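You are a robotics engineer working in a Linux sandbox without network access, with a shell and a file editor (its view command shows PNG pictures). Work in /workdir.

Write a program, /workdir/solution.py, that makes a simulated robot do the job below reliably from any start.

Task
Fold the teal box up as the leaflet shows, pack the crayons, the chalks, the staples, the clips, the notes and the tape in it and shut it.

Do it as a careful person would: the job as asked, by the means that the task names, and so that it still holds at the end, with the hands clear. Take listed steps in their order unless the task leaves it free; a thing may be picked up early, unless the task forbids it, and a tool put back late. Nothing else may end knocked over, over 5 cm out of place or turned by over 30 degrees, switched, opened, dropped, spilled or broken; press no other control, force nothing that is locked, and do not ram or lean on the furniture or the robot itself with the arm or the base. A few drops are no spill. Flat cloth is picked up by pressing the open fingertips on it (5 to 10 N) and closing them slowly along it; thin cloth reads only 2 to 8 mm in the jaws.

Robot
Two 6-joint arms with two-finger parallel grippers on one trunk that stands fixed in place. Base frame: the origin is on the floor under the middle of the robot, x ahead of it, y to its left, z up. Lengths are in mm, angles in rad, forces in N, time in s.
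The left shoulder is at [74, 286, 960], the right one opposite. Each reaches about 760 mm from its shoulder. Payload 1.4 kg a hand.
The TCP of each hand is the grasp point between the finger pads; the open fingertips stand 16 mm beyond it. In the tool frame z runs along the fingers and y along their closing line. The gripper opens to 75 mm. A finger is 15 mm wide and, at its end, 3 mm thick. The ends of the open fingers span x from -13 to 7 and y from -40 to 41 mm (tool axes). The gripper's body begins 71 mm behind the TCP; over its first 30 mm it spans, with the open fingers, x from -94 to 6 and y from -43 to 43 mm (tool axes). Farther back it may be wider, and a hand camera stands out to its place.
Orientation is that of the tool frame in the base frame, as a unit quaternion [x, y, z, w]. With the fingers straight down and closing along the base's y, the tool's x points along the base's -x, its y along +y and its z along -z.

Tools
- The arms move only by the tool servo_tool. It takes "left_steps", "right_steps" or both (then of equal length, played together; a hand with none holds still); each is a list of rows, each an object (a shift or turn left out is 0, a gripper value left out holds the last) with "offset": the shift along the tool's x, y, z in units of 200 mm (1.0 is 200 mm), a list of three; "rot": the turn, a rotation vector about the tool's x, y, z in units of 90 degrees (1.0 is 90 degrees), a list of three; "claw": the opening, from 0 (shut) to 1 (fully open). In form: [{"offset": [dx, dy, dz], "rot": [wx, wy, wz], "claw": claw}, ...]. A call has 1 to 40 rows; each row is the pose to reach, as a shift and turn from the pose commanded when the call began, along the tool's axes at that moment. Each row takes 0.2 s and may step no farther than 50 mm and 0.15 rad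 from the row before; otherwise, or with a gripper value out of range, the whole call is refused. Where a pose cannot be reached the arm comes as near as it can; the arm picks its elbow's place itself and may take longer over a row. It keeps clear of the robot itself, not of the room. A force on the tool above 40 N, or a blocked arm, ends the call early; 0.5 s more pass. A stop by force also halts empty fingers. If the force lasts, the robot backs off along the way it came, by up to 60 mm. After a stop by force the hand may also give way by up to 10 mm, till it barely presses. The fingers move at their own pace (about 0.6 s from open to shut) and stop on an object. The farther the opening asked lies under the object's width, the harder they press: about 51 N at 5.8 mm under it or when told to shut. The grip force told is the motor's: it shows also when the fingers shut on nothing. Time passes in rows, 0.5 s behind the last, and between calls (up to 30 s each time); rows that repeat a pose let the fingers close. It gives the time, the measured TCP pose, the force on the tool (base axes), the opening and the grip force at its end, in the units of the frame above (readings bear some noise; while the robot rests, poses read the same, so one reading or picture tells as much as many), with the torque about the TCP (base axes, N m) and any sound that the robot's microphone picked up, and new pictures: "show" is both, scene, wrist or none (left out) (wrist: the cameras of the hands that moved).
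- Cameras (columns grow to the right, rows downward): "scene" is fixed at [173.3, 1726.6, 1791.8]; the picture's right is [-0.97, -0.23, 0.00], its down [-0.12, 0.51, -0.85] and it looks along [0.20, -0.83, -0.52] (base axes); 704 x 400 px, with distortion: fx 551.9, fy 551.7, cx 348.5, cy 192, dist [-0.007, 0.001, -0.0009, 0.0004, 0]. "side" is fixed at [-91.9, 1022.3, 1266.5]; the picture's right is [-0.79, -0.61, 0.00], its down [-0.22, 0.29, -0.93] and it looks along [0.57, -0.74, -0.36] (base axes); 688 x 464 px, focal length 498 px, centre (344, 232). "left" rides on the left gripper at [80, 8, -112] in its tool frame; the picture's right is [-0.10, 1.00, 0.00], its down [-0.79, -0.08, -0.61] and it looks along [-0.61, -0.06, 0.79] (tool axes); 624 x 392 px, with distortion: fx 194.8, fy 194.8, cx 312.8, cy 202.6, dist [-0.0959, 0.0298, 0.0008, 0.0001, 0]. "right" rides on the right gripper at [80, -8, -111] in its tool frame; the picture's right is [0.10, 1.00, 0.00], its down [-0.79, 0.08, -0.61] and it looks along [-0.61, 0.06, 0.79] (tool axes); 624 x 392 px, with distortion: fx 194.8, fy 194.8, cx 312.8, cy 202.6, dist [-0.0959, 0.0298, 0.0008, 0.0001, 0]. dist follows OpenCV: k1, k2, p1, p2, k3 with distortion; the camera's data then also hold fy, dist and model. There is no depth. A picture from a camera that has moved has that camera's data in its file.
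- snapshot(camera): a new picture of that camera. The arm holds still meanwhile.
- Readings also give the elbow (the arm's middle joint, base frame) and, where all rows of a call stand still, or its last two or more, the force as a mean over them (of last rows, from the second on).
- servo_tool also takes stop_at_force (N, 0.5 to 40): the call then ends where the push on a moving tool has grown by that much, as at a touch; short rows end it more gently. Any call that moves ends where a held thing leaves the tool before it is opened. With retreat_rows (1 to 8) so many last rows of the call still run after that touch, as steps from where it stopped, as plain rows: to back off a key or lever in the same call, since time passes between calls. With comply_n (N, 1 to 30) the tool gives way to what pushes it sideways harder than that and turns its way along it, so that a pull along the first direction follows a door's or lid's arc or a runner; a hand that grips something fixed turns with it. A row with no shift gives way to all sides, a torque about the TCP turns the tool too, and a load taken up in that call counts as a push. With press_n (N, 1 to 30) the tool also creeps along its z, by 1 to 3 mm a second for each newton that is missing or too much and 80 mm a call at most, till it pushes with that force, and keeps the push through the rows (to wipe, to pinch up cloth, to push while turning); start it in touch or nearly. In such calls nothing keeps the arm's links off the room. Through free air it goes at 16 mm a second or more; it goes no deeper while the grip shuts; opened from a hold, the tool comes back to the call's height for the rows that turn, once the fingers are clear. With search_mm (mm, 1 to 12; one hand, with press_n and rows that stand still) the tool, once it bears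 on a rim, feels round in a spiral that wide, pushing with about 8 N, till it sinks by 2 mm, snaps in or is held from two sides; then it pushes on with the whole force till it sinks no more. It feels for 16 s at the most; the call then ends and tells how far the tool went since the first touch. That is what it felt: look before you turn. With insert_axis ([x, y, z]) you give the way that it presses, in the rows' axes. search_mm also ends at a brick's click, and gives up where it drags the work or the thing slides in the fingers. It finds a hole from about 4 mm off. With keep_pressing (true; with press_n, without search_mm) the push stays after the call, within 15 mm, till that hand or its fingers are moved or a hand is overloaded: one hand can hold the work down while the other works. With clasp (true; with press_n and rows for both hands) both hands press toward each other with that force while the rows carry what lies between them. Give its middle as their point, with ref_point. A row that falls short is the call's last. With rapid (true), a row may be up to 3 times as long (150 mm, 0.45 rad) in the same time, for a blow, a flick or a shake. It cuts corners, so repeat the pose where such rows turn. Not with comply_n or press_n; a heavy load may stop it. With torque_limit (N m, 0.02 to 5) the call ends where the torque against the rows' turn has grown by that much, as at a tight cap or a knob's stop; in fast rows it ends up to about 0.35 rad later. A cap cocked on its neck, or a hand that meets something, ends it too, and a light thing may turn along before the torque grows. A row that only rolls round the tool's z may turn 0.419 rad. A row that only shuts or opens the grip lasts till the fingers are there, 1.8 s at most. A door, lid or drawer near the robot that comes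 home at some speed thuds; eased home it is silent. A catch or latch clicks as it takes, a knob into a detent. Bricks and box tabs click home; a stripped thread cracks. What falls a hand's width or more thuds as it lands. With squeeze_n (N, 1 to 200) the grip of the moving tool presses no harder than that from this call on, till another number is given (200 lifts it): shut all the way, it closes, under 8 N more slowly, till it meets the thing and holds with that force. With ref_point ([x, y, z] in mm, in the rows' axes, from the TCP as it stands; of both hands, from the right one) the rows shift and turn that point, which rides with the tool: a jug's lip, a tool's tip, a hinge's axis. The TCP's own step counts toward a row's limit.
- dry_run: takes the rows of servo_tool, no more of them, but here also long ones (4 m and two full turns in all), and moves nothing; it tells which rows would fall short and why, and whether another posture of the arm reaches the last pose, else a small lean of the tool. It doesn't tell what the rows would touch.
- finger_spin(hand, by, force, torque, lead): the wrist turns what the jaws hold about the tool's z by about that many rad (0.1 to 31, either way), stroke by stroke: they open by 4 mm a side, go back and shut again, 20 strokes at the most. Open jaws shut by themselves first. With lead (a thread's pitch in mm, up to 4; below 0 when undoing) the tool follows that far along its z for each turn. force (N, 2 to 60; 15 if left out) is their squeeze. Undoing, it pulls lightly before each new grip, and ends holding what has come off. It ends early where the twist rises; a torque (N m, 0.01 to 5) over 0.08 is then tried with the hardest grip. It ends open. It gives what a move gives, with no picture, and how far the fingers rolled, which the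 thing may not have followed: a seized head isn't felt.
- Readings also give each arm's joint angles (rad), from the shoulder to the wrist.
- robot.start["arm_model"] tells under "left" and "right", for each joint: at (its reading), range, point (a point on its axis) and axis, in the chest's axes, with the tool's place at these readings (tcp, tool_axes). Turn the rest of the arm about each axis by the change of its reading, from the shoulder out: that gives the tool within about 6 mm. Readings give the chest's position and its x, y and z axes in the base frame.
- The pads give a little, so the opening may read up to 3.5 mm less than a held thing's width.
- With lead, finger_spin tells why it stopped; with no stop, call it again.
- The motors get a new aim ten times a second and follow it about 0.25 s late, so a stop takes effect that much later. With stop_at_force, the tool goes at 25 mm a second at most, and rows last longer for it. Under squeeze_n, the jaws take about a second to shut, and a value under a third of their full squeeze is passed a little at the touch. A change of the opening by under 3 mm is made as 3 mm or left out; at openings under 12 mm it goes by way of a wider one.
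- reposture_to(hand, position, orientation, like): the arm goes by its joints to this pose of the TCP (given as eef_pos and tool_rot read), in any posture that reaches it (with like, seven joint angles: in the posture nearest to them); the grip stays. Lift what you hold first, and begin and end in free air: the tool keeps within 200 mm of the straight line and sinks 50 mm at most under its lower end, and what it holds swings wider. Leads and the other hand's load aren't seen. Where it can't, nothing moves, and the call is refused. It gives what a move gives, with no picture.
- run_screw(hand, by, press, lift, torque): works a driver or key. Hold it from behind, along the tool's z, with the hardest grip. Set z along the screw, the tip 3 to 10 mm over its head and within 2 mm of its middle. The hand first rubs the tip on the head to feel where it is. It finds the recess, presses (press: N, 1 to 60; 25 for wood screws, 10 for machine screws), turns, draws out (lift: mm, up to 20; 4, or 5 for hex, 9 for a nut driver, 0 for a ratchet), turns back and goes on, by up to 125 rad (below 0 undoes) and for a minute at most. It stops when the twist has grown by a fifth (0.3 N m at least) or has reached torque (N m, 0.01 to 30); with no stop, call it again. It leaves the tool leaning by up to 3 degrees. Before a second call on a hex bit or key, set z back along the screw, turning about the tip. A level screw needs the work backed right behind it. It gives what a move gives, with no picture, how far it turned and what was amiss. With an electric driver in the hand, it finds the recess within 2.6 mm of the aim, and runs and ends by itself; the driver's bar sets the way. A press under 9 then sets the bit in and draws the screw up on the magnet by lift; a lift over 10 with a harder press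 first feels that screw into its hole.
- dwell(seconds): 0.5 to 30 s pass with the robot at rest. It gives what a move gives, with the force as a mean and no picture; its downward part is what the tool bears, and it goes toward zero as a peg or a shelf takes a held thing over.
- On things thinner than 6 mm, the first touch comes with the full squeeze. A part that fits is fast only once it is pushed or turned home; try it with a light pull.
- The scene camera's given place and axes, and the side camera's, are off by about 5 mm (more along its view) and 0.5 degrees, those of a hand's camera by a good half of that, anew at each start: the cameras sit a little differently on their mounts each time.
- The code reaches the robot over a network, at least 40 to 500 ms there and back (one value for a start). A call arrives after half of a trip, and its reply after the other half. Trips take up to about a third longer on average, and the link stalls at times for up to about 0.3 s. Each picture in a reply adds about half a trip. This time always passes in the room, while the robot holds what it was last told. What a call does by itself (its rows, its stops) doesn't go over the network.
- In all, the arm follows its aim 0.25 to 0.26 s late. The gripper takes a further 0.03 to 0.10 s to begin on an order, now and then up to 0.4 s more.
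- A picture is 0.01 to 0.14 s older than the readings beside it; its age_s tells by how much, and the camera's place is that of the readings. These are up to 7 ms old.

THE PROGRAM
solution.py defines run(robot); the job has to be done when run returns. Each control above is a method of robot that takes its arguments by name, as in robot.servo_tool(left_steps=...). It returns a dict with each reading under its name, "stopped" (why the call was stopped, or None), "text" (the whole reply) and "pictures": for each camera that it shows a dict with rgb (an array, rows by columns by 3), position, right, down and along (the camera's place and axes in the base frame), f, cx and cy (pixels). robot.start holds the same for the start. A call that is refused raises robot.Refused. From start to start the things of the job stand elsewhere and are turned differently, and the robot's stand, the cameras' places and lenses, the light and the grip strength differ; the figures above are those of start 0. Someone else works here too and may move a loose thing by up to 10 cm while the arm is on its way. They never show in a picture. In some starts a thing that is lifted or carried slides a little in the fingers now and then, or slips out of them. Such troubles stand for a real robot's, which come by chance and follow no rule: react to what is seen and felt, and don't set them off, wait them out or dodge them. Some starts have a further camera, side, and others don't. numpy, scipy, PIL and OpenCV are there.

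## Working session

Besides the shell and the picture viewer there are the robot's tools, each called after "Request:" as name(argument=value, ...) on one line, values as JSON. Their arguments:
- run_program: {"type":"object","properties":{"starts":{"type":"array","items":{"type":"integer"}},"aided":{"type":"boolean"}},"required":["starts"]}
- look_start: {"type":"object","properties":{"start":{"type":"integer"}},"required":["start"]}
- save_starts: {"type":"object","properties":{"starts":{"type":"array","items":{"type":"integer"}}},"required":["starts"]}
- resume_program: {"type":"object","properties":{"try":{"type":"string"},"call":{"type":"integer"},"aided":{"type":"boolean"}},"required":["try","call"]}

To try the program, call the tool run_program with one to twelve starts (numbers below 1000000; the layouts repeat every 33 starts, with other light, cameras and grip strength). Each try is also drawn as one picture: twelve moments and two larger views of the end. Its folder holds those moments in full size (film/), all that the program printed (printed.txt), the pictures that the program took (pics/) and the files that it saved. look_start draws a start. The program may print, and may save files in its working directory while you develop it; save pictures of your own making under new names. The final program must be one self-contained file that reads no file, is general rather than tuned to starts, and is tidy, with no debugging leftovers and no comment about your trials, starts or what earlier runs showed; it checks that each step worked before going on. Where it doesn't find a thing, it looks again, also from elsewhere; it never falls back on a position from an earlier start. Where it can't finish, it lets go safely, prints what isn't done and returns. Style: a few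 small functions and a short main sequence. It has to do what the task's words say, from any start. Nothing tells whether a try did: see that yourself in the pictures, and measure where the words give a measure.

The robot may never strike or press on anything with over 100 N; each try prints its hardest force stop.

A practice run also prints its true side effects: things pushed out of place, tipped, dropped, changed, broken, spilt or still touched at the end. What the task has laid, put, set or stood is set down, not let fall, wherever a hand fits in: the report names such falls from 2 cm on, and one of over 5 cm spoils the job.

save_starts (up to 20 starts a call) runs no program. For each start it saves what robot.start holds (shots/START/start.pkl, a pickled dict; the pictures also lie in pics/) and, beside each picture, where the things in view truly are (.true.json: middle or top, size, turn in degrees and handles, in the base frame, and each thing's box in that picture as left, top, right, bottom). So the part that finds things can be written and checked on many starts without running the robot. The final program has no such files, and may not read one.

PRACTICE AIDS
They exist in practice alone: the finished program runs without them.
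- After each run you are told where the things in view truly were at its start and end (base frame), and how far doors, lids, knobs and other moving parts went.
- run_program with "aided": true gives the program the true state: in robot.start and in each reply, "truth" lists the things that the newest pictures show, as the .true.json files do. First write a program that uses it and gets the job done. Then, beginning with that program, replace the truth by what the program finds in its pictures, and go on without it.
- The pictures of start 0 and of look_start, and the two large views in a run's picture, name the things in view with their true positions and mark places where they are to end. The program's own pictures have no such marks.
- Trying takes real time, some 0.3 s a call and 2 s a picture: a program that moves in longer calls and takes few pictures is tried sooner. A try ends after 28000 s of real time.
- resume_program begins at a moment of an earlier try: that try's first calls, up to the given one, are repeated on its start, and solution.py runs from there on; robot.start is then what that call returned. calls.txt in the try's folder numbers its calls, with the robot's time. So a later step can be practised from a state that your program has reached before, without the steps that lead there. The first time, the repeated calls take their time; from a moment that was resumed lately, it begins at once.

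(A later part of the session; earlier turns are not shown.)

```bash
cd /workdir; ls; wc -l src/*.py
```

```text
__pycache__
b1.pkl
b1.py
b1a.py
b2.py
bench.py
cache.py
cal1.pkl
cal1.py
cal2.py
cases
cases.py
col.py
cs.py
dbg.py
dry1.py
dry2.py
dry3.pkl
dry3.py
dry4.pkl
dry4.py
dry5.pkl
dry5.py
dry6.py
dry_all.pkl
dv.py
ed.py
ex_ear.py
feas.py
harness.py
kin.py
kin0.py
kp.py
lay.py
lay2.py
lg.py
mis.py
mk.py
mock.py
mockall.py
mont.py
outl.pkl
outl.py
pics
plan.py
runs
sh.py
shots
sol.py
solution.py
src
src_083
src_085
src_086
src_087
src_089
src_old
start0
t1.py
tc.py
tmap.py
up.py
v
wrong.py
xl.py
  102 src/a_geom.py
   83 src/b_view.py
  206 src/c_box.py
   54 src/c_things.py
  283 src/d_arm.py
  213 src/e_look.py
   60 src/e_map.py
  268 src/f_plan.py
  116 src/g_fold.py
  205 src/h_tray.py
  150 src/i_pack.py
  109 src/j_lid.py
   78 src/k_main.py
    6 src/z_dev.py
 1933 total
```

```bash
cd /workdir; cat src/a_geom.py src/b_view.py src/c_box.py src/c_things.py
```

```text
"""Fold a mailer box up from its flat blank, pack six things in it and shut it.

Lengths are in mm, forces in N and angles in degrees (joints in rad).  The box frame lies on the table under the
middle of the box's floor, with y toward the lid.  The hands' cameras measure the box before and after each step.
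"""
import collections
import contextlib
import itertools
import re

import cv2
import numpy as np
from numpy.linalg import inv, norm
from scipy.ndimage import map_coordinates
from scipy.optimize import least_squares, minimize
from scipy.sparse import coo_matrix
from scipy.sparse.csgraph import dijkstra
from scipy.spatial import ConvexHull, cKDTree
from scipy.spatial.transform import Rotation

X, Y, Z = np.eye(3)
TABLE = 740.0


class Failed(Exception):
    """A step did not work, even when tried again."""


class Stopped(Exception):
    """A move ended early."""


def require(done, trouble):
    if not done:
        raise Failed(trouble)


# ---------------------------------------------------------------- geometry

def rot(vector):
    return cv2.Rodrigues(np.asarray(vector, float))[0]


def rotvec(matrix):
    return Rotation.from_matrix(matrix).as_rotvec()


def pose(matrix=np.eye(3), point=(0, 0, 0)):
    result = np.eye(4)
    result[:3, :3], result[:3, 3] = matrix, point
    return result


def shift(x, y, z):
    return pose(point=(x, y, z))


def turn(axis, angle, about=(0, 0, 0)):
    matrix = rot(np.multiply(axis, np.radians(angle)))
    return pose(matrix, about - matrix @ about)


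def apply(frame, points):
    return np.asarray(points, float) @ frame[:3, :3].T + frame[:3, 3]


def spots_at(poses, points):
    """The points as carried by each of the poses."""
    return np.swapaxes(poses[..., :3, :3] @ np.transpose(points) + poses[..., :3, 3:], -1, -2)


def blend(a, b, part):
    return pose(a[:3, :3] @ rot(rotvec(a[:3, :3].T @ b[:3, :3]) * part), a[:3, 3] + (b[:3, 3] - a[:3, 3]) * part)


def apart(a, b):
    """The distance and the angle between two poses."""
    return norm(a[:3, 3] - b[:3, 3]), np.degrees(norm(rotvec(a[:3, :3].T @ b[:3, :3])))


def on_table(x, y, yaw):
    return shift(x, y, TABLE) @ turn(Z, yaw)


def heading(vector):
    return np.degrees(np.arctan2(vector[1], vector[0]))


def place_of(frame):
    return np.array([frame[0, 3], frame[1, 3], heading(frame[:, 0])])


def wrap(angle):
    return (angle + 180) % 360 - 180


def cos_sin(angle):
    return np.cos(np.radians(angle)), np.sin(np.radians(angle))


def unit(vectors):
    return vectors / np.maximum(norm(vectors, axis=-1, keepdims=True), 1e-9)
# ---------------------------------------------------------------- pictures

class View:
    """A picture with its lens and its camera's pose."""

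    def __init__(self, picture):
        axes = np.array([picture['right'], picture['down'], picture['along']], float).T
        self.pose = pose(Rotation.from_matrix(axes).as_matrix(), picture['position'])
        self.focal = np.array([picture['f'], picture.get('fy', picture['f'])])
        self.centre = np.array([picture['cx'], picture['cy']])
        self.dist = np.array(picture.get('dist', np.zeros(5)), float)
        self.rgb = cv2.GaussianBlur(np.asarray(picture['rgb'], np.float32), (0, 0), 0.8)
        red, green, blue = cv2.split(self.rgb)
        self.tint = green - red
        self.purity = self.tint / (green + red + 8)
        self.teal = (self.purity > 0.22) & (blue > 0.65 * green) & (blue < 1.45 * green)
        self.clear = np.pad(np.ones(np.subtract(self.teal.shape, 6), np.uint8), 3)
        bright = self.rgb.max(2)
        grey = np.ptp(self.rgb, axis=2) <= 0.2 * bright
        white = np.median(self.rgb[grey & (bright >= np.percentile(bright[grey], 70))], 0)
        self.hue, self.colour, self.value = cv2.split(cv2.cvtColor(self.rgb / white, cv2.COLOR_RGB2HSV))

    def project(self, points):
        """Pixels of points given in the camera's frame."""
        flat = np.clip(points[..., :2] / np.maximum(points[..., 2:], 1e-3), -3, 3)
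        x, y = flat[..., 0], flat[..., 1]
        k1, k2, p1, p2, k3 = self.dist
        r = x * x + y * y
        gain = 1 + r * (k1 + r * (k2 + r * k3))
        bent = [x * gain + 2 * p1 * x * y + p2 * (r + 2 * x * x), y * gain + 2 * p2 * x * y + p1 * (r + 2 * y * y)]
        return np.stack(bent, -1) * self.focal + self.centre

    def rays(self, pixels):
        flat = ((np.asarray(pixels, float) - self.centre) / self.focal).reshape(-1, 1, 2)
        flat = cv2.undistortPointsIter(flat, np.eye(3), self.dist, None, None, (cv2.TERM_CRITERIA_COUNT, 12, 0))[:, 0]
        return np.c_[flat, np.ones(len(flat))]

    def on_plane(self, pixels, height):
        """Where the pixels' rays meet a level plane."""
        rays = self.rays(pixels) @ self.pose[:3, :3].T
        return self.pose[:3, 3] + rays * ((height - self.pose[2, 3]) / np.minimum(rays[:, 2:], -1e-3))

    def hide(self, pixels, margin=3):
        """Leave the hull of these pixels out of all measuring."""
        hull = cv2.convexHull(np.int32(pixels))
        cv2.fillConvexPoly(self.clear, hull, 0)
        cv2.polylines(self.clear, [hull], True, 0, 2 * margin)

    def outline(self, points, along, outward):
        """Pixels of outline points and the outward normals there."""
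        pixels = self.project(points)
        normals = unit(self.project(points + along) - pixels)[:, ::-1] * [1, -1]
        return pixels, normals * np.sign(((self.project(points + outward) - pixels) * normals).sum(1))[:, None]


def sample(image, pixels, order=1):
    return map_coordinates(image, [pixels[..., 1], pixels[..., 0]], order=order, output=np.float32)


def find_edges(image, pixels, normals, reach, gate=None):
    """Seek along each normal where the image falls most steeply; give that pixel and the fall."""
    steps = np.arange(-reach - 1, reach + 1.01, 0.5)
    spots = pixels[:, None] + normals[:, None] * steps[:, None]
    fall = sample(image, spots - normals[:, None]) - sample(image, spots + normals[:, None])
    allowed = 1 if gate is None else gate(spots - 2 * normals[:, None], spots + 2 * normals[:, None])
    best = (fall * allowed * (1 - 0.5 * (steps / reach) ** 2))[:, 2:-2].argmax(1) + 2
    rows = np.arange(len(pixels))
    near = best[:, None] + np.arange(-2, 3)
    weights = np.maximum(fall[rows[:, None], near], 0) ** 3 + 1e-9
    offsets = (steps[near] * weights).sum(1) / weights.sum(1)
    return pixels + normals * offsets[:, None], (fall * allowed)[rows, best]


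def settle(misses, start, slack, scale):
    """Robust least squares on pixel misses, each unknown held near zero within its slack; gives its spread too."""
    x = np.array(start, float)
    for _ in range(3):
        miss = misses(x)
        slopes = np.array([(misses(x + 0.01 * step) - miss) / 0.01 for step in np.eye(len(x))])
        weighted = slopes / (1 + (miss / scale) ** 2) / (2 * scale) ** 2
        spread = inv(weighted @ slopes.T + np.diag(slack ** -2.0))
        x = x - spread @ (weighted @ miss + x / slack ** 2)
    return x, np.sqrt(np.diag(spread))
# ---------------------------------------------------------------- the box and how it is seen

CARD = 3.0


def mirrored(half):
    return half + [(-x, y) for x, y in reversed(half)]


def blank():
    """The panels: name -> parent, outward direction, distance of the hinge, outline."""
    panels = {
        'floor': (None, Y, 0, mirrored([(106.5, -74), (106.5, 74)])),
        'front wall': ('floor', -Y, 74, mirrored([(106.5, -119.1), (106.5, -74)])),
        'wall top': ('front wall', -Y, 119.1, mirrored([(103.9, -125.9), (103.9, -119.1)])),
        'inner wall': ('wall top', -Y, 125.9, mirrored(
            [(42, -169), (42, -172), (77, -172), (77, -169), (101.3, -169), (103.7, -125.9)])),
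        'back wall': ('floor', Y, 74, mirrored([(106.5, 74), (106.5, 118.8)])),
        'lid': ('back wall', Y, 118.8, mirrored([(102.3, 118.8), (102.3, 257)])),
        'tuck': ('lid', Y, 257, mirrored([(97.8, 257), (85.4, 294.1)]))}
    right = {
        'side': ('floor', X, 106.5, [(106.5, -70.7), (152, -70.7), (152, 70.7), (106.5, 70.7)]),
        'front ear': ('side', -Y, 70.7, [(109.5, -70.7), (109.5, -129.4), (140, -129.4), (150, -109.7), (150, -70.7)]),
        'back ear': ('side', Y, 70.7, [(150, 70.7), (150, 103.6), (140, 123.3), (109.5, 123.3), (109.5, 70.7)]),
        'wing': ('lid', X, 102.3, [(102.3, 126), (112, 130.5), (121, 137), (130.5, 149.5), (139.2, 166.8),
                                   (139.2, 236), (102.3, 251.2)])}
    for side, sign in (('right ', 1), ('left ', -1)):
        for name, (parent, outward, hinge, outline) in right.items():
            panels[side + name] = (side + parent if parent == 'side' else parent, outward * [sign, 1, 1], hinge,
                                   [(sign * x, y) for x, y in outline[::sign]])
    return panels


PANELS = blank()
NAMES = list(PANELS)
SIDES = ['left side', 'right side']
HINGES = np.array([outward * distance + Z * CARD / 2 for _, outward, distance, _ in PANELS.values()])
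HINGE_AXES = np.array([np.cross(outward, Z) for _, outward, _, _ in PANELS.values()])
SLOTS = [[(x, -70), (x, -65), (x + 36.5, -65), (x + 36.5, -70)] for x in (-77.5, 41)]


def panel_map():
    """Which panel lies where in the flat blank, in cells of a quarter millimetre."""
    cells = np.full((2000, 1300), 255, np.uint8)
    for index, outline in [*enumerate(panel[3] for panel in PANELS.values()), *((255, slot) for slot in SLOTS)]:
        cv2.fillPoly(cells, [np.int32((np.add(outline, [162, 190]) * 4).round())], index)
    return cells


def rim_points():
    """Points along the panels' rims in the flat blank: their panels, places and directions."""
    found = []
    for index, outline in [*enumerate(panel[3] for panel in PANELS.values()), *((0, slot) for slot in SLOTS)]:
        corners = np.c_[outline, np.full(len(outline), CARD / 2)]
        for a, b in zip(corners, np.roll(corners, -1, 0)):
            count = int(norm(b - a) / 5) if norm(b - a) > 9 else 0
            found += [(index, a + (b - a) * (k + 0.5) / count, unit(b - a)) for k in range(count)]
    return map(np.array, zip(*found))


def owners(points):
    """The panels in which these points of the flat blank lie."""
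    column, row = np.clip(points[..., 0] * 4 + 648.5, 0, 1299), np.clip(points[..., 1] * 4 + 760.5, 0, 1999)
    return PANEL_MAP.take(np.int32(row) * 1300 + np.int32(column))


PANEL_MAP = panel_map()
RIM_PANEL, RIM_POINT, RIM_ALONG = rim_points()
RIM_CREASE = owners(RIM_POINT + np.cross(RIM_ALONG, Z)) < 255


def borne_by(names):
    """The numbers of these panels and of all that hang on them."""
    found = set(names)
    for name, (parent, *_) in PANELS.items():
        found |= {name} if parent in found else set()
    return [NAMES.index(name) for name in found]


def panel_frames(angles):
    """For each panel, the pose that takes it from the flat blank to its place in the box frame."""
    frames = np.tile(np.eye(4), (len(NAMES), 1, 1))
    frames[:, :3, :3] = Rotation.from_rotvec(HINGE_AXES * np.radians([[angles[name]] for name in NAMES])).as_matrix()
    frames[:, :3, 3] = HINGES - carried(frames, HINGES, 0)
    for index, name in enumerate(NAMES[1:], 1):
        frames[index] = frames[NAMES.index(PANELS[name][0])] @ frames[index]
    return frames


def carried(frames, points, weight=1):
    return np.einsum('nij,nj->ni', frames[:, :3, :3], points) + weight * frames[:, :3, 3]


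def cast(frames, rays, panels=range(len(NAMES))):
    """For rays from the frames' origin: the depth at which each meets these panels, and whether on a teal face."""
    back = np.float32(inv(frames[panels]))
    eyes, local = back[:, None, :3, 3:], (back[:, :3, :3] @ np.float32(rays.T))[:, None]
    height = eyes[:, :, 2] - CARD / 2
    reach = (np.sign(height) * np.float32([[1], [0], [-1]]) * CARD / 2 - height) / (local[:, :, 2] + 1e-9)
    spots = np.moveaxis(eyes[:, :, :2] + local[:, :, :2] * reach[:, :, None], 2, -1)
    reach[(owners(spots) != np.reshape(panels, (-1, 1, 1))) | (reach <= 0)] = np.inf
    faces = np.where(abs(height[:, 0]) > CARD / 2, reach[:, 0], np.inf).min(0, initial=np.inf)
    depth = reach.min((0, 1), initial=np.inf)
    return depth, np.isfinite(faces) & (faces == depth)


def visible_rim(view, frames):
    """The rim points where a teal face should be seen to end: panels, places in the blank, pixels, normals."""
    facing = np.sign(inv(frames)[:, 2, 3] - CARD / 2)[RIM_PANEL]
    flat, own = RIM_POINT + np.outer(facing, Z) * CARD / 2, frames[RIM_PANEL]
    points = carried(own, flat)
    pixels, normals = view.outline(points, carried(own, RIM_ALONG, 0), carried(own, np.cross(RIM_ALONG, Z), 0))
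    depth, inside = cast(frames, view.rays(pixels - 1.5 * normals))
    beyond, outside = cast(frames, view.rays(pixels + normals))
    good = inside & ~outside & (abs(depth - points[:, 2]) < 10) & (points[:, 2] > 30)
    good &= (sample(view.clear, pixels, 0) > 0) & (np.isinf(beyond) | ~RIM_CREASE)
    return RIM_PANEL[good], flat[good], pixels[good], normals[good]


def teal_edges(view, pixels, normals, reach):
    """Seek where the teal ends along each normal; gives that pixel and whether there is such an edge."""
    def gate(inner, outer):
        purity = sample(view.purity, inner)
        return (purity > 0.22) & (sample(view.purity, outer) < 0.7 * purity) & (sample(view.clear, outer, 0) > 0)

    edges, fall = find_edges(view.tint, pixels, normals, reach, gate)
    return edges, fall > 4


def fit_box(view, frame, angles, loose, reaches, pivot, tilt, unknown=()):
    """Fit the box's pose and its loose angles (name -> slack) to the teal edges, but for those of unknown panels.

    Gives the pose, the angles, the spreads of the unknowns and the share of the expected edges that was found.
    """
    def state(x):
        moved = frame @ shift(*(pivot + x[3:6])) @ pose(rot(np.radians(x[:3]))) @ shift(*-pivot)
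        return moved, {**angles, **{name: angles[name] + change for name, change in zip(loose, x[6:])}}

    def frames_of(x):
        moved, bent = state(x)
        return inv(view.pose) @ moved @ panel_frames(bent)

    slack = np.r_[tilt, tilt, 10, 30, 30, 5 * tilt, list(loose.values())]
    x, spread, share = 0 * slack, slack, 0
    for reach in reaches:
        panels, flat, pixels, normals = visible_rim(view, frames_of(x))
        edges, good = teal_edges(view, pixels, normals, reach)
        good &= ~np.isin(panels, borne_by(unknown))
        if good.sum() < 25:
            return frame, angles, slack, 0

        def misses(x):
            return ((view.project(carried(frames_of(x)[panels], flat)) - edges) * normals).sum(1)[good]

        x, spread = settle(misses, x, slack, reach / 4)
        share = (abs(misses(x)) < 1.2).sum() / len(good)
    return *state(x), spread, share


class Coverage:
    """Where a view shows teal, and where neither that nor shadow or print, on a coarse grid."""

    def __init__(self, view, frame, angles, moving=()):
        pixels = np.argwhere(view.clear[::4, ::4])[:, ::-1] * 4
        bright = np.uint8(~view.teal & (view.value > 0.16)) * view.clear
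        _, parts, stats, _ = cv2.connectedComponentsWithStats(cv2.morphologyEx(bright, cv2.MORPH_OPEN, np.ones((9, 9))))
        other = (parts > 0) & (stats[parts, cv2.CC_STAT_AREA] > 3000)
        self.teal, self.other = view.teal[pixels[:, 1], pixels[:, 0]], other[pixels[:, 1], pixels[:, 0]]
        self.teal &= (abs(apply(inv(frame), view.on_plane(pixels, TABLE)) - Y * 60) < [190, 270, 50]).all(1)
        self.rays, self.camera, self.moving = view.rays(pixels), inv(view.pose) @ frame, borne_by(moving)
        self.still = cast(self.camera @ panel_frames(angles), self.rays, np.setdiff1d(range(len(NAMES)), self.moving))

    def mismatch(self, angles):
        """In how many spots teal is missing on the card or shows beside it, and in how many the card is in view."""
        depth, expected = cast(self.camera @ panel_frames(angles), self.rays, self.moving)
        depth, expected = np.minimum(depth, self.still[0]), expected | self.still[1]
        return (expected & self.other | self.teal & np.isinf(depth)).sum(), max(expected.sum(), 1)


def evidence(view, frame, angles, guesses):
    """How well a picture bears out each of these guesses at some of the angles."""
    coverage, scores = Coverage(view, frame, angles, guesses[0]), []
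    for guess in guesses:
        found = teal_edges(view, *visible_rim(view, coverage.camera @ panel_frames({**angles, **guess}))[2:], 2.5)[1]
        scores.append(found.sum() - 0.6 * (~found).sum() - 0.25 * coverage.mismatch({**angles, **guess})[0])
    return np.array(scores)


def search_box(views, angles, places):
    """The place on the table (x, y, yaw), at or near one of those given, where the card covers most teal."""
    rows, columns = np.mgrid[20:2000:56, 20:1300:56].reshape(2, -1)
    owner = PANEL_MAP[rows, columns]
    flat = np.c_[columns / 4 - 162, rows / 4 - 190, 0 * rows + CARD / 2][owner < 255]
    points = carried(panel_frames(angles)[owner[owner < 255]], flat)
    maps = [cv2.GaussianBlur(np.float32(view.teal * 1.3 - 0.3) * view.clear, (0, 0), 2) for view in views]

    def cover(place):
        return sum(sample(image, view.project(apply(inv(view.pose) @ on_table(*place), points))).mean()
                   for view, image in zip(views, maps)) / len(views)

    tries = [minimize(lambda place: -cover(place), start, method='Nelder-Mead',
                      options={'initial_simplex': start + np.vstack([np.zeros(3), np.diag([20, 20, 10])]),
                               'xatol': 0.5, 'fatol': 1})
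             for start in np.array(sorted(places, key=cover)[-6:], float)]
    best = min(tries, key=lambda result: result.fun)
    return best.x, -best.fun
# ---------------------------------------------------------------- the things to pack and how they are seen

# A thing's frame lies in the middle of its bottom, with x along its length.  They go into the box in three stacks.
Thing = collections.namedtuple('Thing', 'size hue stack')
THINGS = {'crayons': Thing((75, 48, 18), 20, -60), 'clips': Thing((56, 38, 18), 0, 0), 'notes': Thing((50, 50, 18), 51, 60),
          'chalks': Thing((75, 44, 18), 267, -60), 'staples': Thing((62, 34, 17), 224, 0), 'tape': Thing((43, 43, 18), 339, 60)}
BOARD, GRIP = TABLE + 12, 20


def corners_of(name):
    length, width, height = THINGS[name].size
    rim = np.array(cos_sin(np.arange(0, 360, 15))).T if name == 'tape' else np.array([(1, 1), (1, -1), (-1, -1), (-1, 1)])
    return np.array([(x * length / 2, y * width / 2, z) for x, y in rim for z in (0, height)])


def patches(view, name):
    """The outlines of the patches of a thing's colour."""
    off = abs(wrap(view.hue - THINGS[name].hue))
    mask = np.uint8((off < (5.5 if name == 'notes' else 9)) & (view.colour > 0.25) & (view.value > 0.22))
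    mask = cv2.morphologyEx(mask, cv2.MORPH_OPEN, np.ones((2, 2), np.uint8), anchor=(0, 0))
    count, parts = cv2.connectedComponents(cv2.dilate(mask, np.ones((7, 7), np.uint8)))
    found = [np.argwhere((parts == part) & (mask > 0))[:, ::-1] for part in range(1, count)]
    return [cv2.convexHull(np.int32(pixels))[:, 0] for pixels in found if len(pixels) >= 40]


def fit_thing(view, name, patch, level):
    """The frame of a thing standing at this level that fits a patch best, and by how many mm it misses."""
    directions, rays = np.array(cos_sin(np.arange(0, 360, 10))), view.rays(patch)
    towards = unit(unit(rays).mean(0))
    facing = rot(unit(np.cross(Z, towards)) * np.arccos(towards[2]))
    middle = view.on_plane([patch.mean(0)], level + 9)[0]
    distance = norm(middle - view.pose[:3, 3])

    def extents(points):
        points = points @ facing
        return distance * (points[:, :2] / points[:, 2:] @ directions).max(0)

    def frame_of(x):
        return shift(x[0], x[1], level) @ turn(Z, x[2])

    def misses(x):
        return extents(apply(inv(view.pose) @ frame_of(x), corners_of(name))) - extents(rays)

    best = min((least_squares(misses, [*middle[:2], yaw], max_nfev=12) for yaw in (0, 60, 120)), key=lambda fit: fit.cost)
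    return np.sqrt(np.mean(best.fun ** 2)), frame_of(best.x)


def locate(views, name, level):
    """The frame of a thing that stands at this level, by the view that shows it best, or None."""
    fits = [fit_thing(view, name, patch, level) for view in views for patch in patches(view, name)
            if norm(view.on_plane([patch.mean(0)], level)[0] - [450, 0, TABLE]) < 600]
    miss, frame = min(fits, key=lambda fit: fit[0], default=(np.inf, None))
    trace(None, None, f'locate {name} {miss:.1f} {None if frame is None else place_of(frame).round()} {np.sort([f[0] for f in fits])[:5]}')
    return frame if miss < 4.5 else None
```

```bash
cd /workdir; cat src/d_arm.py
```

```text
# ---------------------------------------------------------------- the arms

JOINTS = [0, 1, 3, 4, 5, 6]
STIFFNESS = np.array([80, 80, 80, 10, 10, 10]) * 1e3         # N mm per rad
STICTION = np.array([4.5, 13, 10, 9, 7.5, 7.5]) / 1e3        # rad by which a joint trails its command
PLATFORM_FRONT, PLATFORM_LEVELS = 140, (845, 905)             # what the arms stand on
FINGER_END, JAWS = 16.0, 75.0
FINGER_OUTLINE = np.array([(-27.1, 0, -28), (-6.8, 0, -2), (5.2, 0, 0), (5.2, 3.1, 0), (5, 5.6, -14), (5, 8.7, -30)])
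FINGER = np.array([(x, y, z) for xs, ys, z in (((-7, 5), (0, 3), 0), ((-70, 6), (0, 20), -76)) for x in xs for y in ys])
BODY = np.array(list(itertools.product((-94, 8), (-45, 45), (-74, -150))))
CAMERA = np.array(list(itertools.product((55, 105), (-30, 30), (-111, -151))))
UPPER_ARM, FOREARM, WRIST, ELBOW_BEND = 264.0, 252.2, 74.0, 0.2402

# Balls that stand for the arm: their middles, seen from the end of their link, and their radii.
FOREARM_BALLS = np.array([(0, 0, -170, 30), (0, 0, -80, 36), (0, 0, 0, 46)])
WRIST_BALLS = np.array([(-6, 0, -55, 46), (-72, 0, 0, 33)])
HAND_BALLS = np.array([(-46, 0, -165, 35), (-44, 0, -112, 32), (87, 0, -142, 14), (-85, 50, -85, 15), (-85, -50, -85, 15),
                       (0, 48, -83, 12), (0, -48, -83, 12), (35, 0, -135, 14), (-30, 0, -35, 32), (0, 0, -5, 30)])
RADII = np.float32(np.vstack([FOREARM_BALLS, WRIST_BALLS, HAND_BALLS])[:, 3])
CUBE = np.array(list(itertools.product((-1, 1), repeat=3)))

Aim = collections.namedtuple('Aim', 'pose gap push', defaults=(None, None, (0, 0, 0)))


def hand_parts(gap):
    """The corners of the fingers, the gripper's body and the camera, in the frame of the fingertips."""
    return [(FINGER + Y * gap / 2) * [1, side, 1] for side in (1, -1)] + [BODY, CAMERA]


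def pointing(point, yaw, pitch=0, roll=0):
    """The fingertips at a point, pointing down and by pitch toward yaw."""
    return pose(Rotation.from_euler('ZYZ', [yaw, 180 - pitch, roll], degrees=True).as_matrix(), point)


class Arm:
    """One arm: its kinematics, what was learnt of its errors and what it was last told.  Poses are the fingertips'."""

    def __init__(self, start, name):
        model = start['arm_model'][name]
        chest = np.round(start['chest position'], -1)
        self.name = name
        self.axes, self.pivots = unit(np.array(model['axis'])[JOINTS]), np.array(model['point'])[JOINTS] + chest
        self.twists = [np.vstack([np.c_[np.cross(np.eye(3), axis), np.cross(pivot, axis)], np.zeros(4)])
                       for axis, pivot in zip(self.axes, self.pivots)]
        self.sign = np.sign(self.axes[0, 2])
        self.rest = np.array(model['at'])[JOINTS]
        self.low, self.high = np.array(model['range'])[JOINTS].T
        tool = Rotation.from_matrix(np.array(model['tool_axes']).T).as_matrix()
        self.home = pose(tool, model['tcp'] + chest) @ shift(0, 0, FINGER_END)
        self.shoulder = np.r_[self.pivots[0, :2], self.pivots[1, 2]]
        outward = 50 * np.sign(self.shoulder[1])
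        self.parked = pointing(self.shoulder + apply(turn(Z, outward), [235, 0, 10]), outward)
        self.offsets, self.middles = np.zeros(6), self.balls_at_rest()
        self.gap, self.load = JAWS, None
        self.note(start)
        self.restart()
        self.lens = View(start['pictures'][name])
        self.mount = inv(self.command @ shift(0, 0, FINGER_END)) @ self.lens.pose
        self.hide_hand(self.lens)

    def balls_at_rest(self):
        """The middles of the balls of the forearm, the wrist and the hand at the start."""
        slopes = np.degrees(np.cumsum(self.rest[1:4]) - [0, ELBOW_BEND, 0])
        base = shift(*self.shoulder) @ turn(Z, np.degrees(self.rest[0]) * self.sign) @ shift(20, 0, 0)
        ends = np.cumsum([turn(Y, slope)[:3, 2] * length for slope, length in zip(slopes, (UPPER_ARM, FOREARM, WRIST))], 0)
        frames = [base @ shift(*end) @ turn(Y, slope) for end, slope in zip(ends[1:], slopes[1:])] + [self.home]
        return [apply(frame, balls[:, :3]) for frame, balls in zip(frames, (FOREARM_BALLS, WRIST_BALLS, HAND_BALLS))]

    def note(self, reply):
        self.read = np.array(reply[self.name + '_joint angles'])[JOINTS]
        self.opening = reply[self.name + '_opening']
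        self.force = np.array(reply[self.name + '_wrist_force'])
        self.measured = pose(Rotation.from_quat(reply[self.name + '_tool_rot']).as_matrix(), reply[self.name + '_eef_pos'])

    def restart(self):
        """Go on from the measured pose, as the robot does after a stop."""
        self.command, self.goal = self.measured, self.tip()
        self.joints, self.lead, self.push = self.read, np.zeros(6), np.zeros(3)

    def links(self, joints):
        """How each link has moved from where it was at the start."""
        angles = np.moveaxis(joints - self.rest, -1, 0)[..., None, None]
        turns = [np.eye(4) + np.sin(angle) * twist + (1 - np.cos(angle)) * (twist @ twist)
                 for twist, angle in zip(self.twists, angles)]
        return list(itertools.accumulate(turns, np.matmul))

    def tip(self, joints=None):
        return self.links((self.read if joints is None else joints) + self.offsets)[-1] @ self.home

    def solve(self, poses):
        """The joints for each of the poses, and how much room each leaves to the arm's limits (rad)."""
        sign, upper, fore, bend = self.sign, UPPER_ARM, FOREARM, ELBOW_BEND
        across, along = poses[..., :3, 0], poses[..., :3, 2]
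        wrist = poses[..., :3, 3] - 44 * across - (166.4 + FINGER_END) * along - self.shoulder
        out = unit(wrist * [1, 1, 0])
        slope = np.arctan2((along * out).sum(-1), along[..., 2]) % (2 * np.pi)
        normal = out * np.cos(slope)[..., None] - Z * np.sin(slope)[..., None]
        radius = norm(wrist[..., :2], axis=-1) - 20 - WRIST * np.sin(slope)
        height = wrist[..., 2] - WRIST * np.cos(slope)
        stretch = (radius ** 2 + height ** 2 - upper ** 2 - fore ** 2) / (2 * upper * fore)
        elbow = np.arccos(np.clip(stretch, -1, 1))
        lift = np.arctan2(radius, height) - np.arctan2(fore * np.sin(elbow), upper + fore * np.cos(elbow))
        roll = np.arctan2((across * np.cross(along, normal)).sum(-1), (across * normal).sum(-1))
        joints = np.stack([sign * np.arctan2(out[..., 1], out[..., 0]), lift, elbow + bend, slope - lift - elbow - bend,
                           np.arccos(sign * (along * np.cross(Z, out)).sum(-1)), sign * roll], -1) - self.offsets
        room = np.minimum(joints - self.low, self.high - joints).min(-1)
        return joints, np.minimum(room, 2 * (0.98 - stretch))

    def balls(self, joints, push=None):
        """The middles of the balls that stand for the arm at these joints, or where it is told to go so as to push."""
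        links = self.links(joints + self.offsets + (0 if push is None else self.give(joints, push)))
        return np.concatenate([spots_at(links[link], middles) for link, middles in zip((2, 3, 5), self.middles)], -2)

    def room(self, poses, down=0):
        """The room that each pose leaves to the arm's limits and, when it bears down, to the platform."""
        joints, room = self.solve(poses)
        x, _, z = np.moveaxis(self.balls(joints[room > 0], -down * Z if down else None), -1, 0)
        free = np.hypot(np.maximum(x - PLATFORM_FRONT, 0), np.maximum(abs(z - 829) - 10, 0)) - RADII
        room[room > 0] = np.minimum(room[room > 0], (free.min(-1) - 32) / 100)
        return room

    def nearest(self, target):
        """The joints for a pose, the hand leaning and rolling just as much as it takes to get there."""
        leans = np.radians(np.r_[0:70:0.25, 0:-50:-0.25])
        poses = np.repeat(target[None], len(leans), 0)
        side = unit(np.cross(target[:3, 3] - self.shoulder, Z))
        poses[:, :3, :3] = Rotation.from_rotvec(np.outer(leans, side)).as_matrix() @ target[:3, :3]
        for _ in range(2):
            roll = self.solve(poses)[0][:, 5]
            excess = (roll - np.clip(roll, self.low[5] + 0.04, self.high[5] - 0.04)) * self.sign
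            poses[:, :3, :3] = poses[:, :3, :3] @ Rotation.from_rotvec(np.outer(-excess, Z)).as_matrix()
        joints, room = self.solve(poses)
        return np.clip(joints[np.argmin(abs(leans) + 1e3 * np.maximum(0.02 - room, 0))], self.low, self.high)

    def line(self, aims, step):
        """Rows of joints, gap and push that go straight from aim to aim, by step mm at a time."""
        rows = []
        for target, gap, push in aims:
            target, push = self.goal if target is None else target, np.array(push, float)
            self.gap = self.gap if gap is None else gap
            distance, angle = apart(self.goal, target)
            count = int(np.ceil(max(distance / step, angle / min(7, 0.6 * step), norm(push - self.push) / 3, 1)))
            rows += [(self.nearest(blend(self.goal, target, part)), self.gap, self.push + (push - self.push) * part)
                     for part in np.arange(1, count + 1) / count]
            self.goal, self.push = target, push
        return rows

    def swing(self, target, gap=None):
        """Rows that go to a pose joint by joint, never lower than at either end."""
        ends = np.array([self.nearest(self.goal), self.nearest(target)])
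        self.goal, self.push, self.gap = self.tip(ends[1]), np.zeros(3), self.gap if gap is None else gap
        heights = [self.tip(joints)[2, 3] for joints in ends]
        count = int(np.ceil(max(apart(self.tip(ends[0]), self.goal)[0] / 35, np.ptp(ends, axis=0).max() / 0.11, 1)))
        rows = []
        for part in np.arange(1, count + 1) / count:
            joints = ends[0] + (ends[1] - ends[0]) * part
            sag = heights[0] + (heights[1] - heights[0]) * part - self.tip(joints)[2, 3]
            rows.append((self.nearest(shift(0, 0, sag) @ self.tip(joints)) if sag > 1 else joints, self.gap, self.push))
        return rows

    def give(self, joints, push):
        """How far the soft joints give under a push, short of where the robot would take the arm for blocked."""
        links = self.links(joints)
        point = links[-1][..., :3, :] @ self.home[:, 3]
        slopes = np.stack([np.cross(link[..., :3, :3] @ axis, point - link[..., :3, :] @ np.r_[pivot, 1])
                           for link, axis, pivot in zip(links, self.axes, self.pivots)], -2)
        bend = (slopes * push[..., None, :]).sum(-1) / STIFFNESS
        return bend * np.minimum(1, 101 / np.maximum(norm(bend[..., None, :] @ slopes, axis=-1), 1))

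    def order(self, joints, push):
        """The pose to command so that the soft joints come to these angles and press with this force."""
        self.lead = np.clip(self.lead + 3 * (joints - self.joints), -STICTION, STICTION)
        self.joints = joints
        asked = joints + self.lead + self.give(joints, push)
        return self.links(np.clip(asked, self.low + 0.006, self.high - 0.006))[-1] @ self.home @ shift(0, 0, -FINGER_END)

    def rows(self, orders):
        """The rows of a call that takes the arm through these poses and gaps."""
        moves, self.command = [(inv(self.command) @ command, gap) for command, gap in orders], orders[-1][0]
        return [{'offset': list(move[:3, 3] / 200), 'rot': list(rotvec(move[:3, :3]) / (np.pi / 2)),
                 'claw': float(np.clip(gap / JAWS, 0, 1))} for move, gap in moves]

    def hide_hand(self, view):
        for corners in hand_parts(self.opening)[:3]:
            view.hide(view.project(apply(inv(self.mount), corners)))

    def view(self, picture):
        """The hand camera's picture, placed by the corrected kinematics and with the robot itself masked."""
        view = View(picture)
        view.pose = self.tip() @ self.mount
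        self.hide_hand(view)
        pixels = np.argwhere(view.clear[::8, ::8])[:, ::-1] * 8
        for height in (level for level in PLATFORM_LEVELS if level < view.pose[2, 3]):
            for x, y in pixels[view.on_plane(pixels, height)[:, 0] < PLATFORM_FRONT]:
                view.clear[max(y - 6, 0):y + 7, max(x - 6, 0):x + 7] = 0
        return view

    def fit_mount(self, views):
        """Correct the camera's place on the hand by where the open fingers show in these pictures."""
        dark = -np.mean([view.rgb.max(2) for view in views], 0)
        corners = FINGER_OUTLINE + Y * self.opening / 2
        pieces = [(a + (b - a) * part, unit(b - a)) for a, b in zip(corners, corners[1:])
                  for part in (np.linspace(0.15, 0.85, 6) if norm(b - a) > 5 else [0.5])]
        points, along = (np.vstack([part, part * [1, -1, 1]]) for part in map(np.array, zip(*pieces)))
        points, along, change = apply(inv(self.mount), points), along @ self.mount[:3, :3], np.zeros(3)
        outward = np.cross(unit(points), along) * np.repeat([-1, 1], len(pieces))[:, None]
        for reach in (12, 8, 4, 2):
            pixels, normals = views[0].outline(points - change, along, outward)
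            edges, fall = find_edges(dark, pixels, normals, reach)
            change = settle(lambda x: ((views[0].project(points - x) - edges) * normals).sum(1)[fall > 6],
                            change, np.full(3, 4.0), reach / 8)[0]
        self.mount = self.mount @ shift(*change)


class Rig:
    """Both arms, moved through the robot's calls."""

    def __init__(self, robot):
        self.robot = robot
        self.left, self.right = self.arms = [Arm(robot.start, name) for name in ('left', 'right')]
        self.clicks = 0

    def note(self, reply):
        self.clicks += reply['text'].count('click')
        for arm in self.arms:
            arm.note(reply)

    def other(self, arm):
        return self.right if arm is self.left else self.left

    def play(self, tracks, **options):
        """Play each arm's rows together."""
        count = max(map(len, tracks.values()))
        rows = [{arm: rows[min(index, len(rows) - 1)] for arm, rows in tracks.items()} for index in range(count)]
        self.send([{arm: (arm.order(joints, push), gap) for arm, (joints, gap, push) in row.items()} for row in rows], options)

    def send(self, orders, options):
        """Send poses and gaps to the robot in steps that it takes.  Card that slips from the jaws is no reason to stop."""
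        steps, last = [], {arm: arm.command for arm in orders[0]}
        for order in orders:
            pieces = 1 + int(max(max(np.divide(apart(last[arm], order[arm][0]), (48, 8.2))) for arm in order))
            steps += [{arm: (blend(last[arm], command, (piece + 1) / pieces), gap) for arm, (command, gap) in order.items()}
                      for piece in range(pieces)]
            last = {arm: command for arm, (command, _) in order.items()}
        for index in range(0, len(steps), 40):
            batch = steps[index:index + 40]
            reply = self.robot.servo_tool(**{arm.name + '_steps': arm.rows([step[arm] for step in batch]) for arm in last}, **options)
            self.note(reply)
            slipped = re.search(r'row (\d+).*held thing left', reply['text'])
            if slipped and not any(arm.load for arm in self.arms):
                held = {arm: (arm.command, arm.gap) for arm in self.arms}
                for arm in self.arms:
                    arm.command = arm.measured
                    self.anchor(arm)
                return self.send([{**held, **step} for step in steps[index + int(slipped[1]):] or [steps[-1]]], options)
            stopped = 'now the measured one' in reply['text']
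            for arm in self.arms if stopped else ():
                arm.restart()
            if stopped or 'out of reach' in reply['text']:
                raise Stopped

    def anchor(self, arm):
        """Tell the arm its whole pose anew: after a stop it is not known exactly what it aims at."""
        self.note(self.robot.reposture_to(
            hand=arm.name, position=list(arm.command[:3, 3]), like=list(np.insert(arm.read, 2, 0)),
            orientation=list(Rotation.from_matrix(arm.command[:3, :3]).as_quat())))

    def move(self, arm, aims, step=25, **options):
        self.play({arm: arm.line(aims, step)}, **options)

    def wait(self, seconds):
        self.note(self.robot.dwell(seconds=seconds))

    def picture(self, arm):
        """What a hand's camera sees once the arm has come to rest."""
        self.wait(0.5)
        view, other = arm.view(self.robot.snapshot(camera=arm.name)['pictures'][arm.name]), self.other(arm)
        parts = [apply(other.tip(), corners) for corners in hand_parts(other.opening)]
        parts += [middle + max(radius, 40) * CUBE for middle, radius in zip(other.balls(other.read), RADII[:7])]
        for corners in (apply(inv(view.pose), corners) for corners in parts):
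            if corners[:, 2].min() > 10:
                view.hide(view.project(corners))
        return view
```

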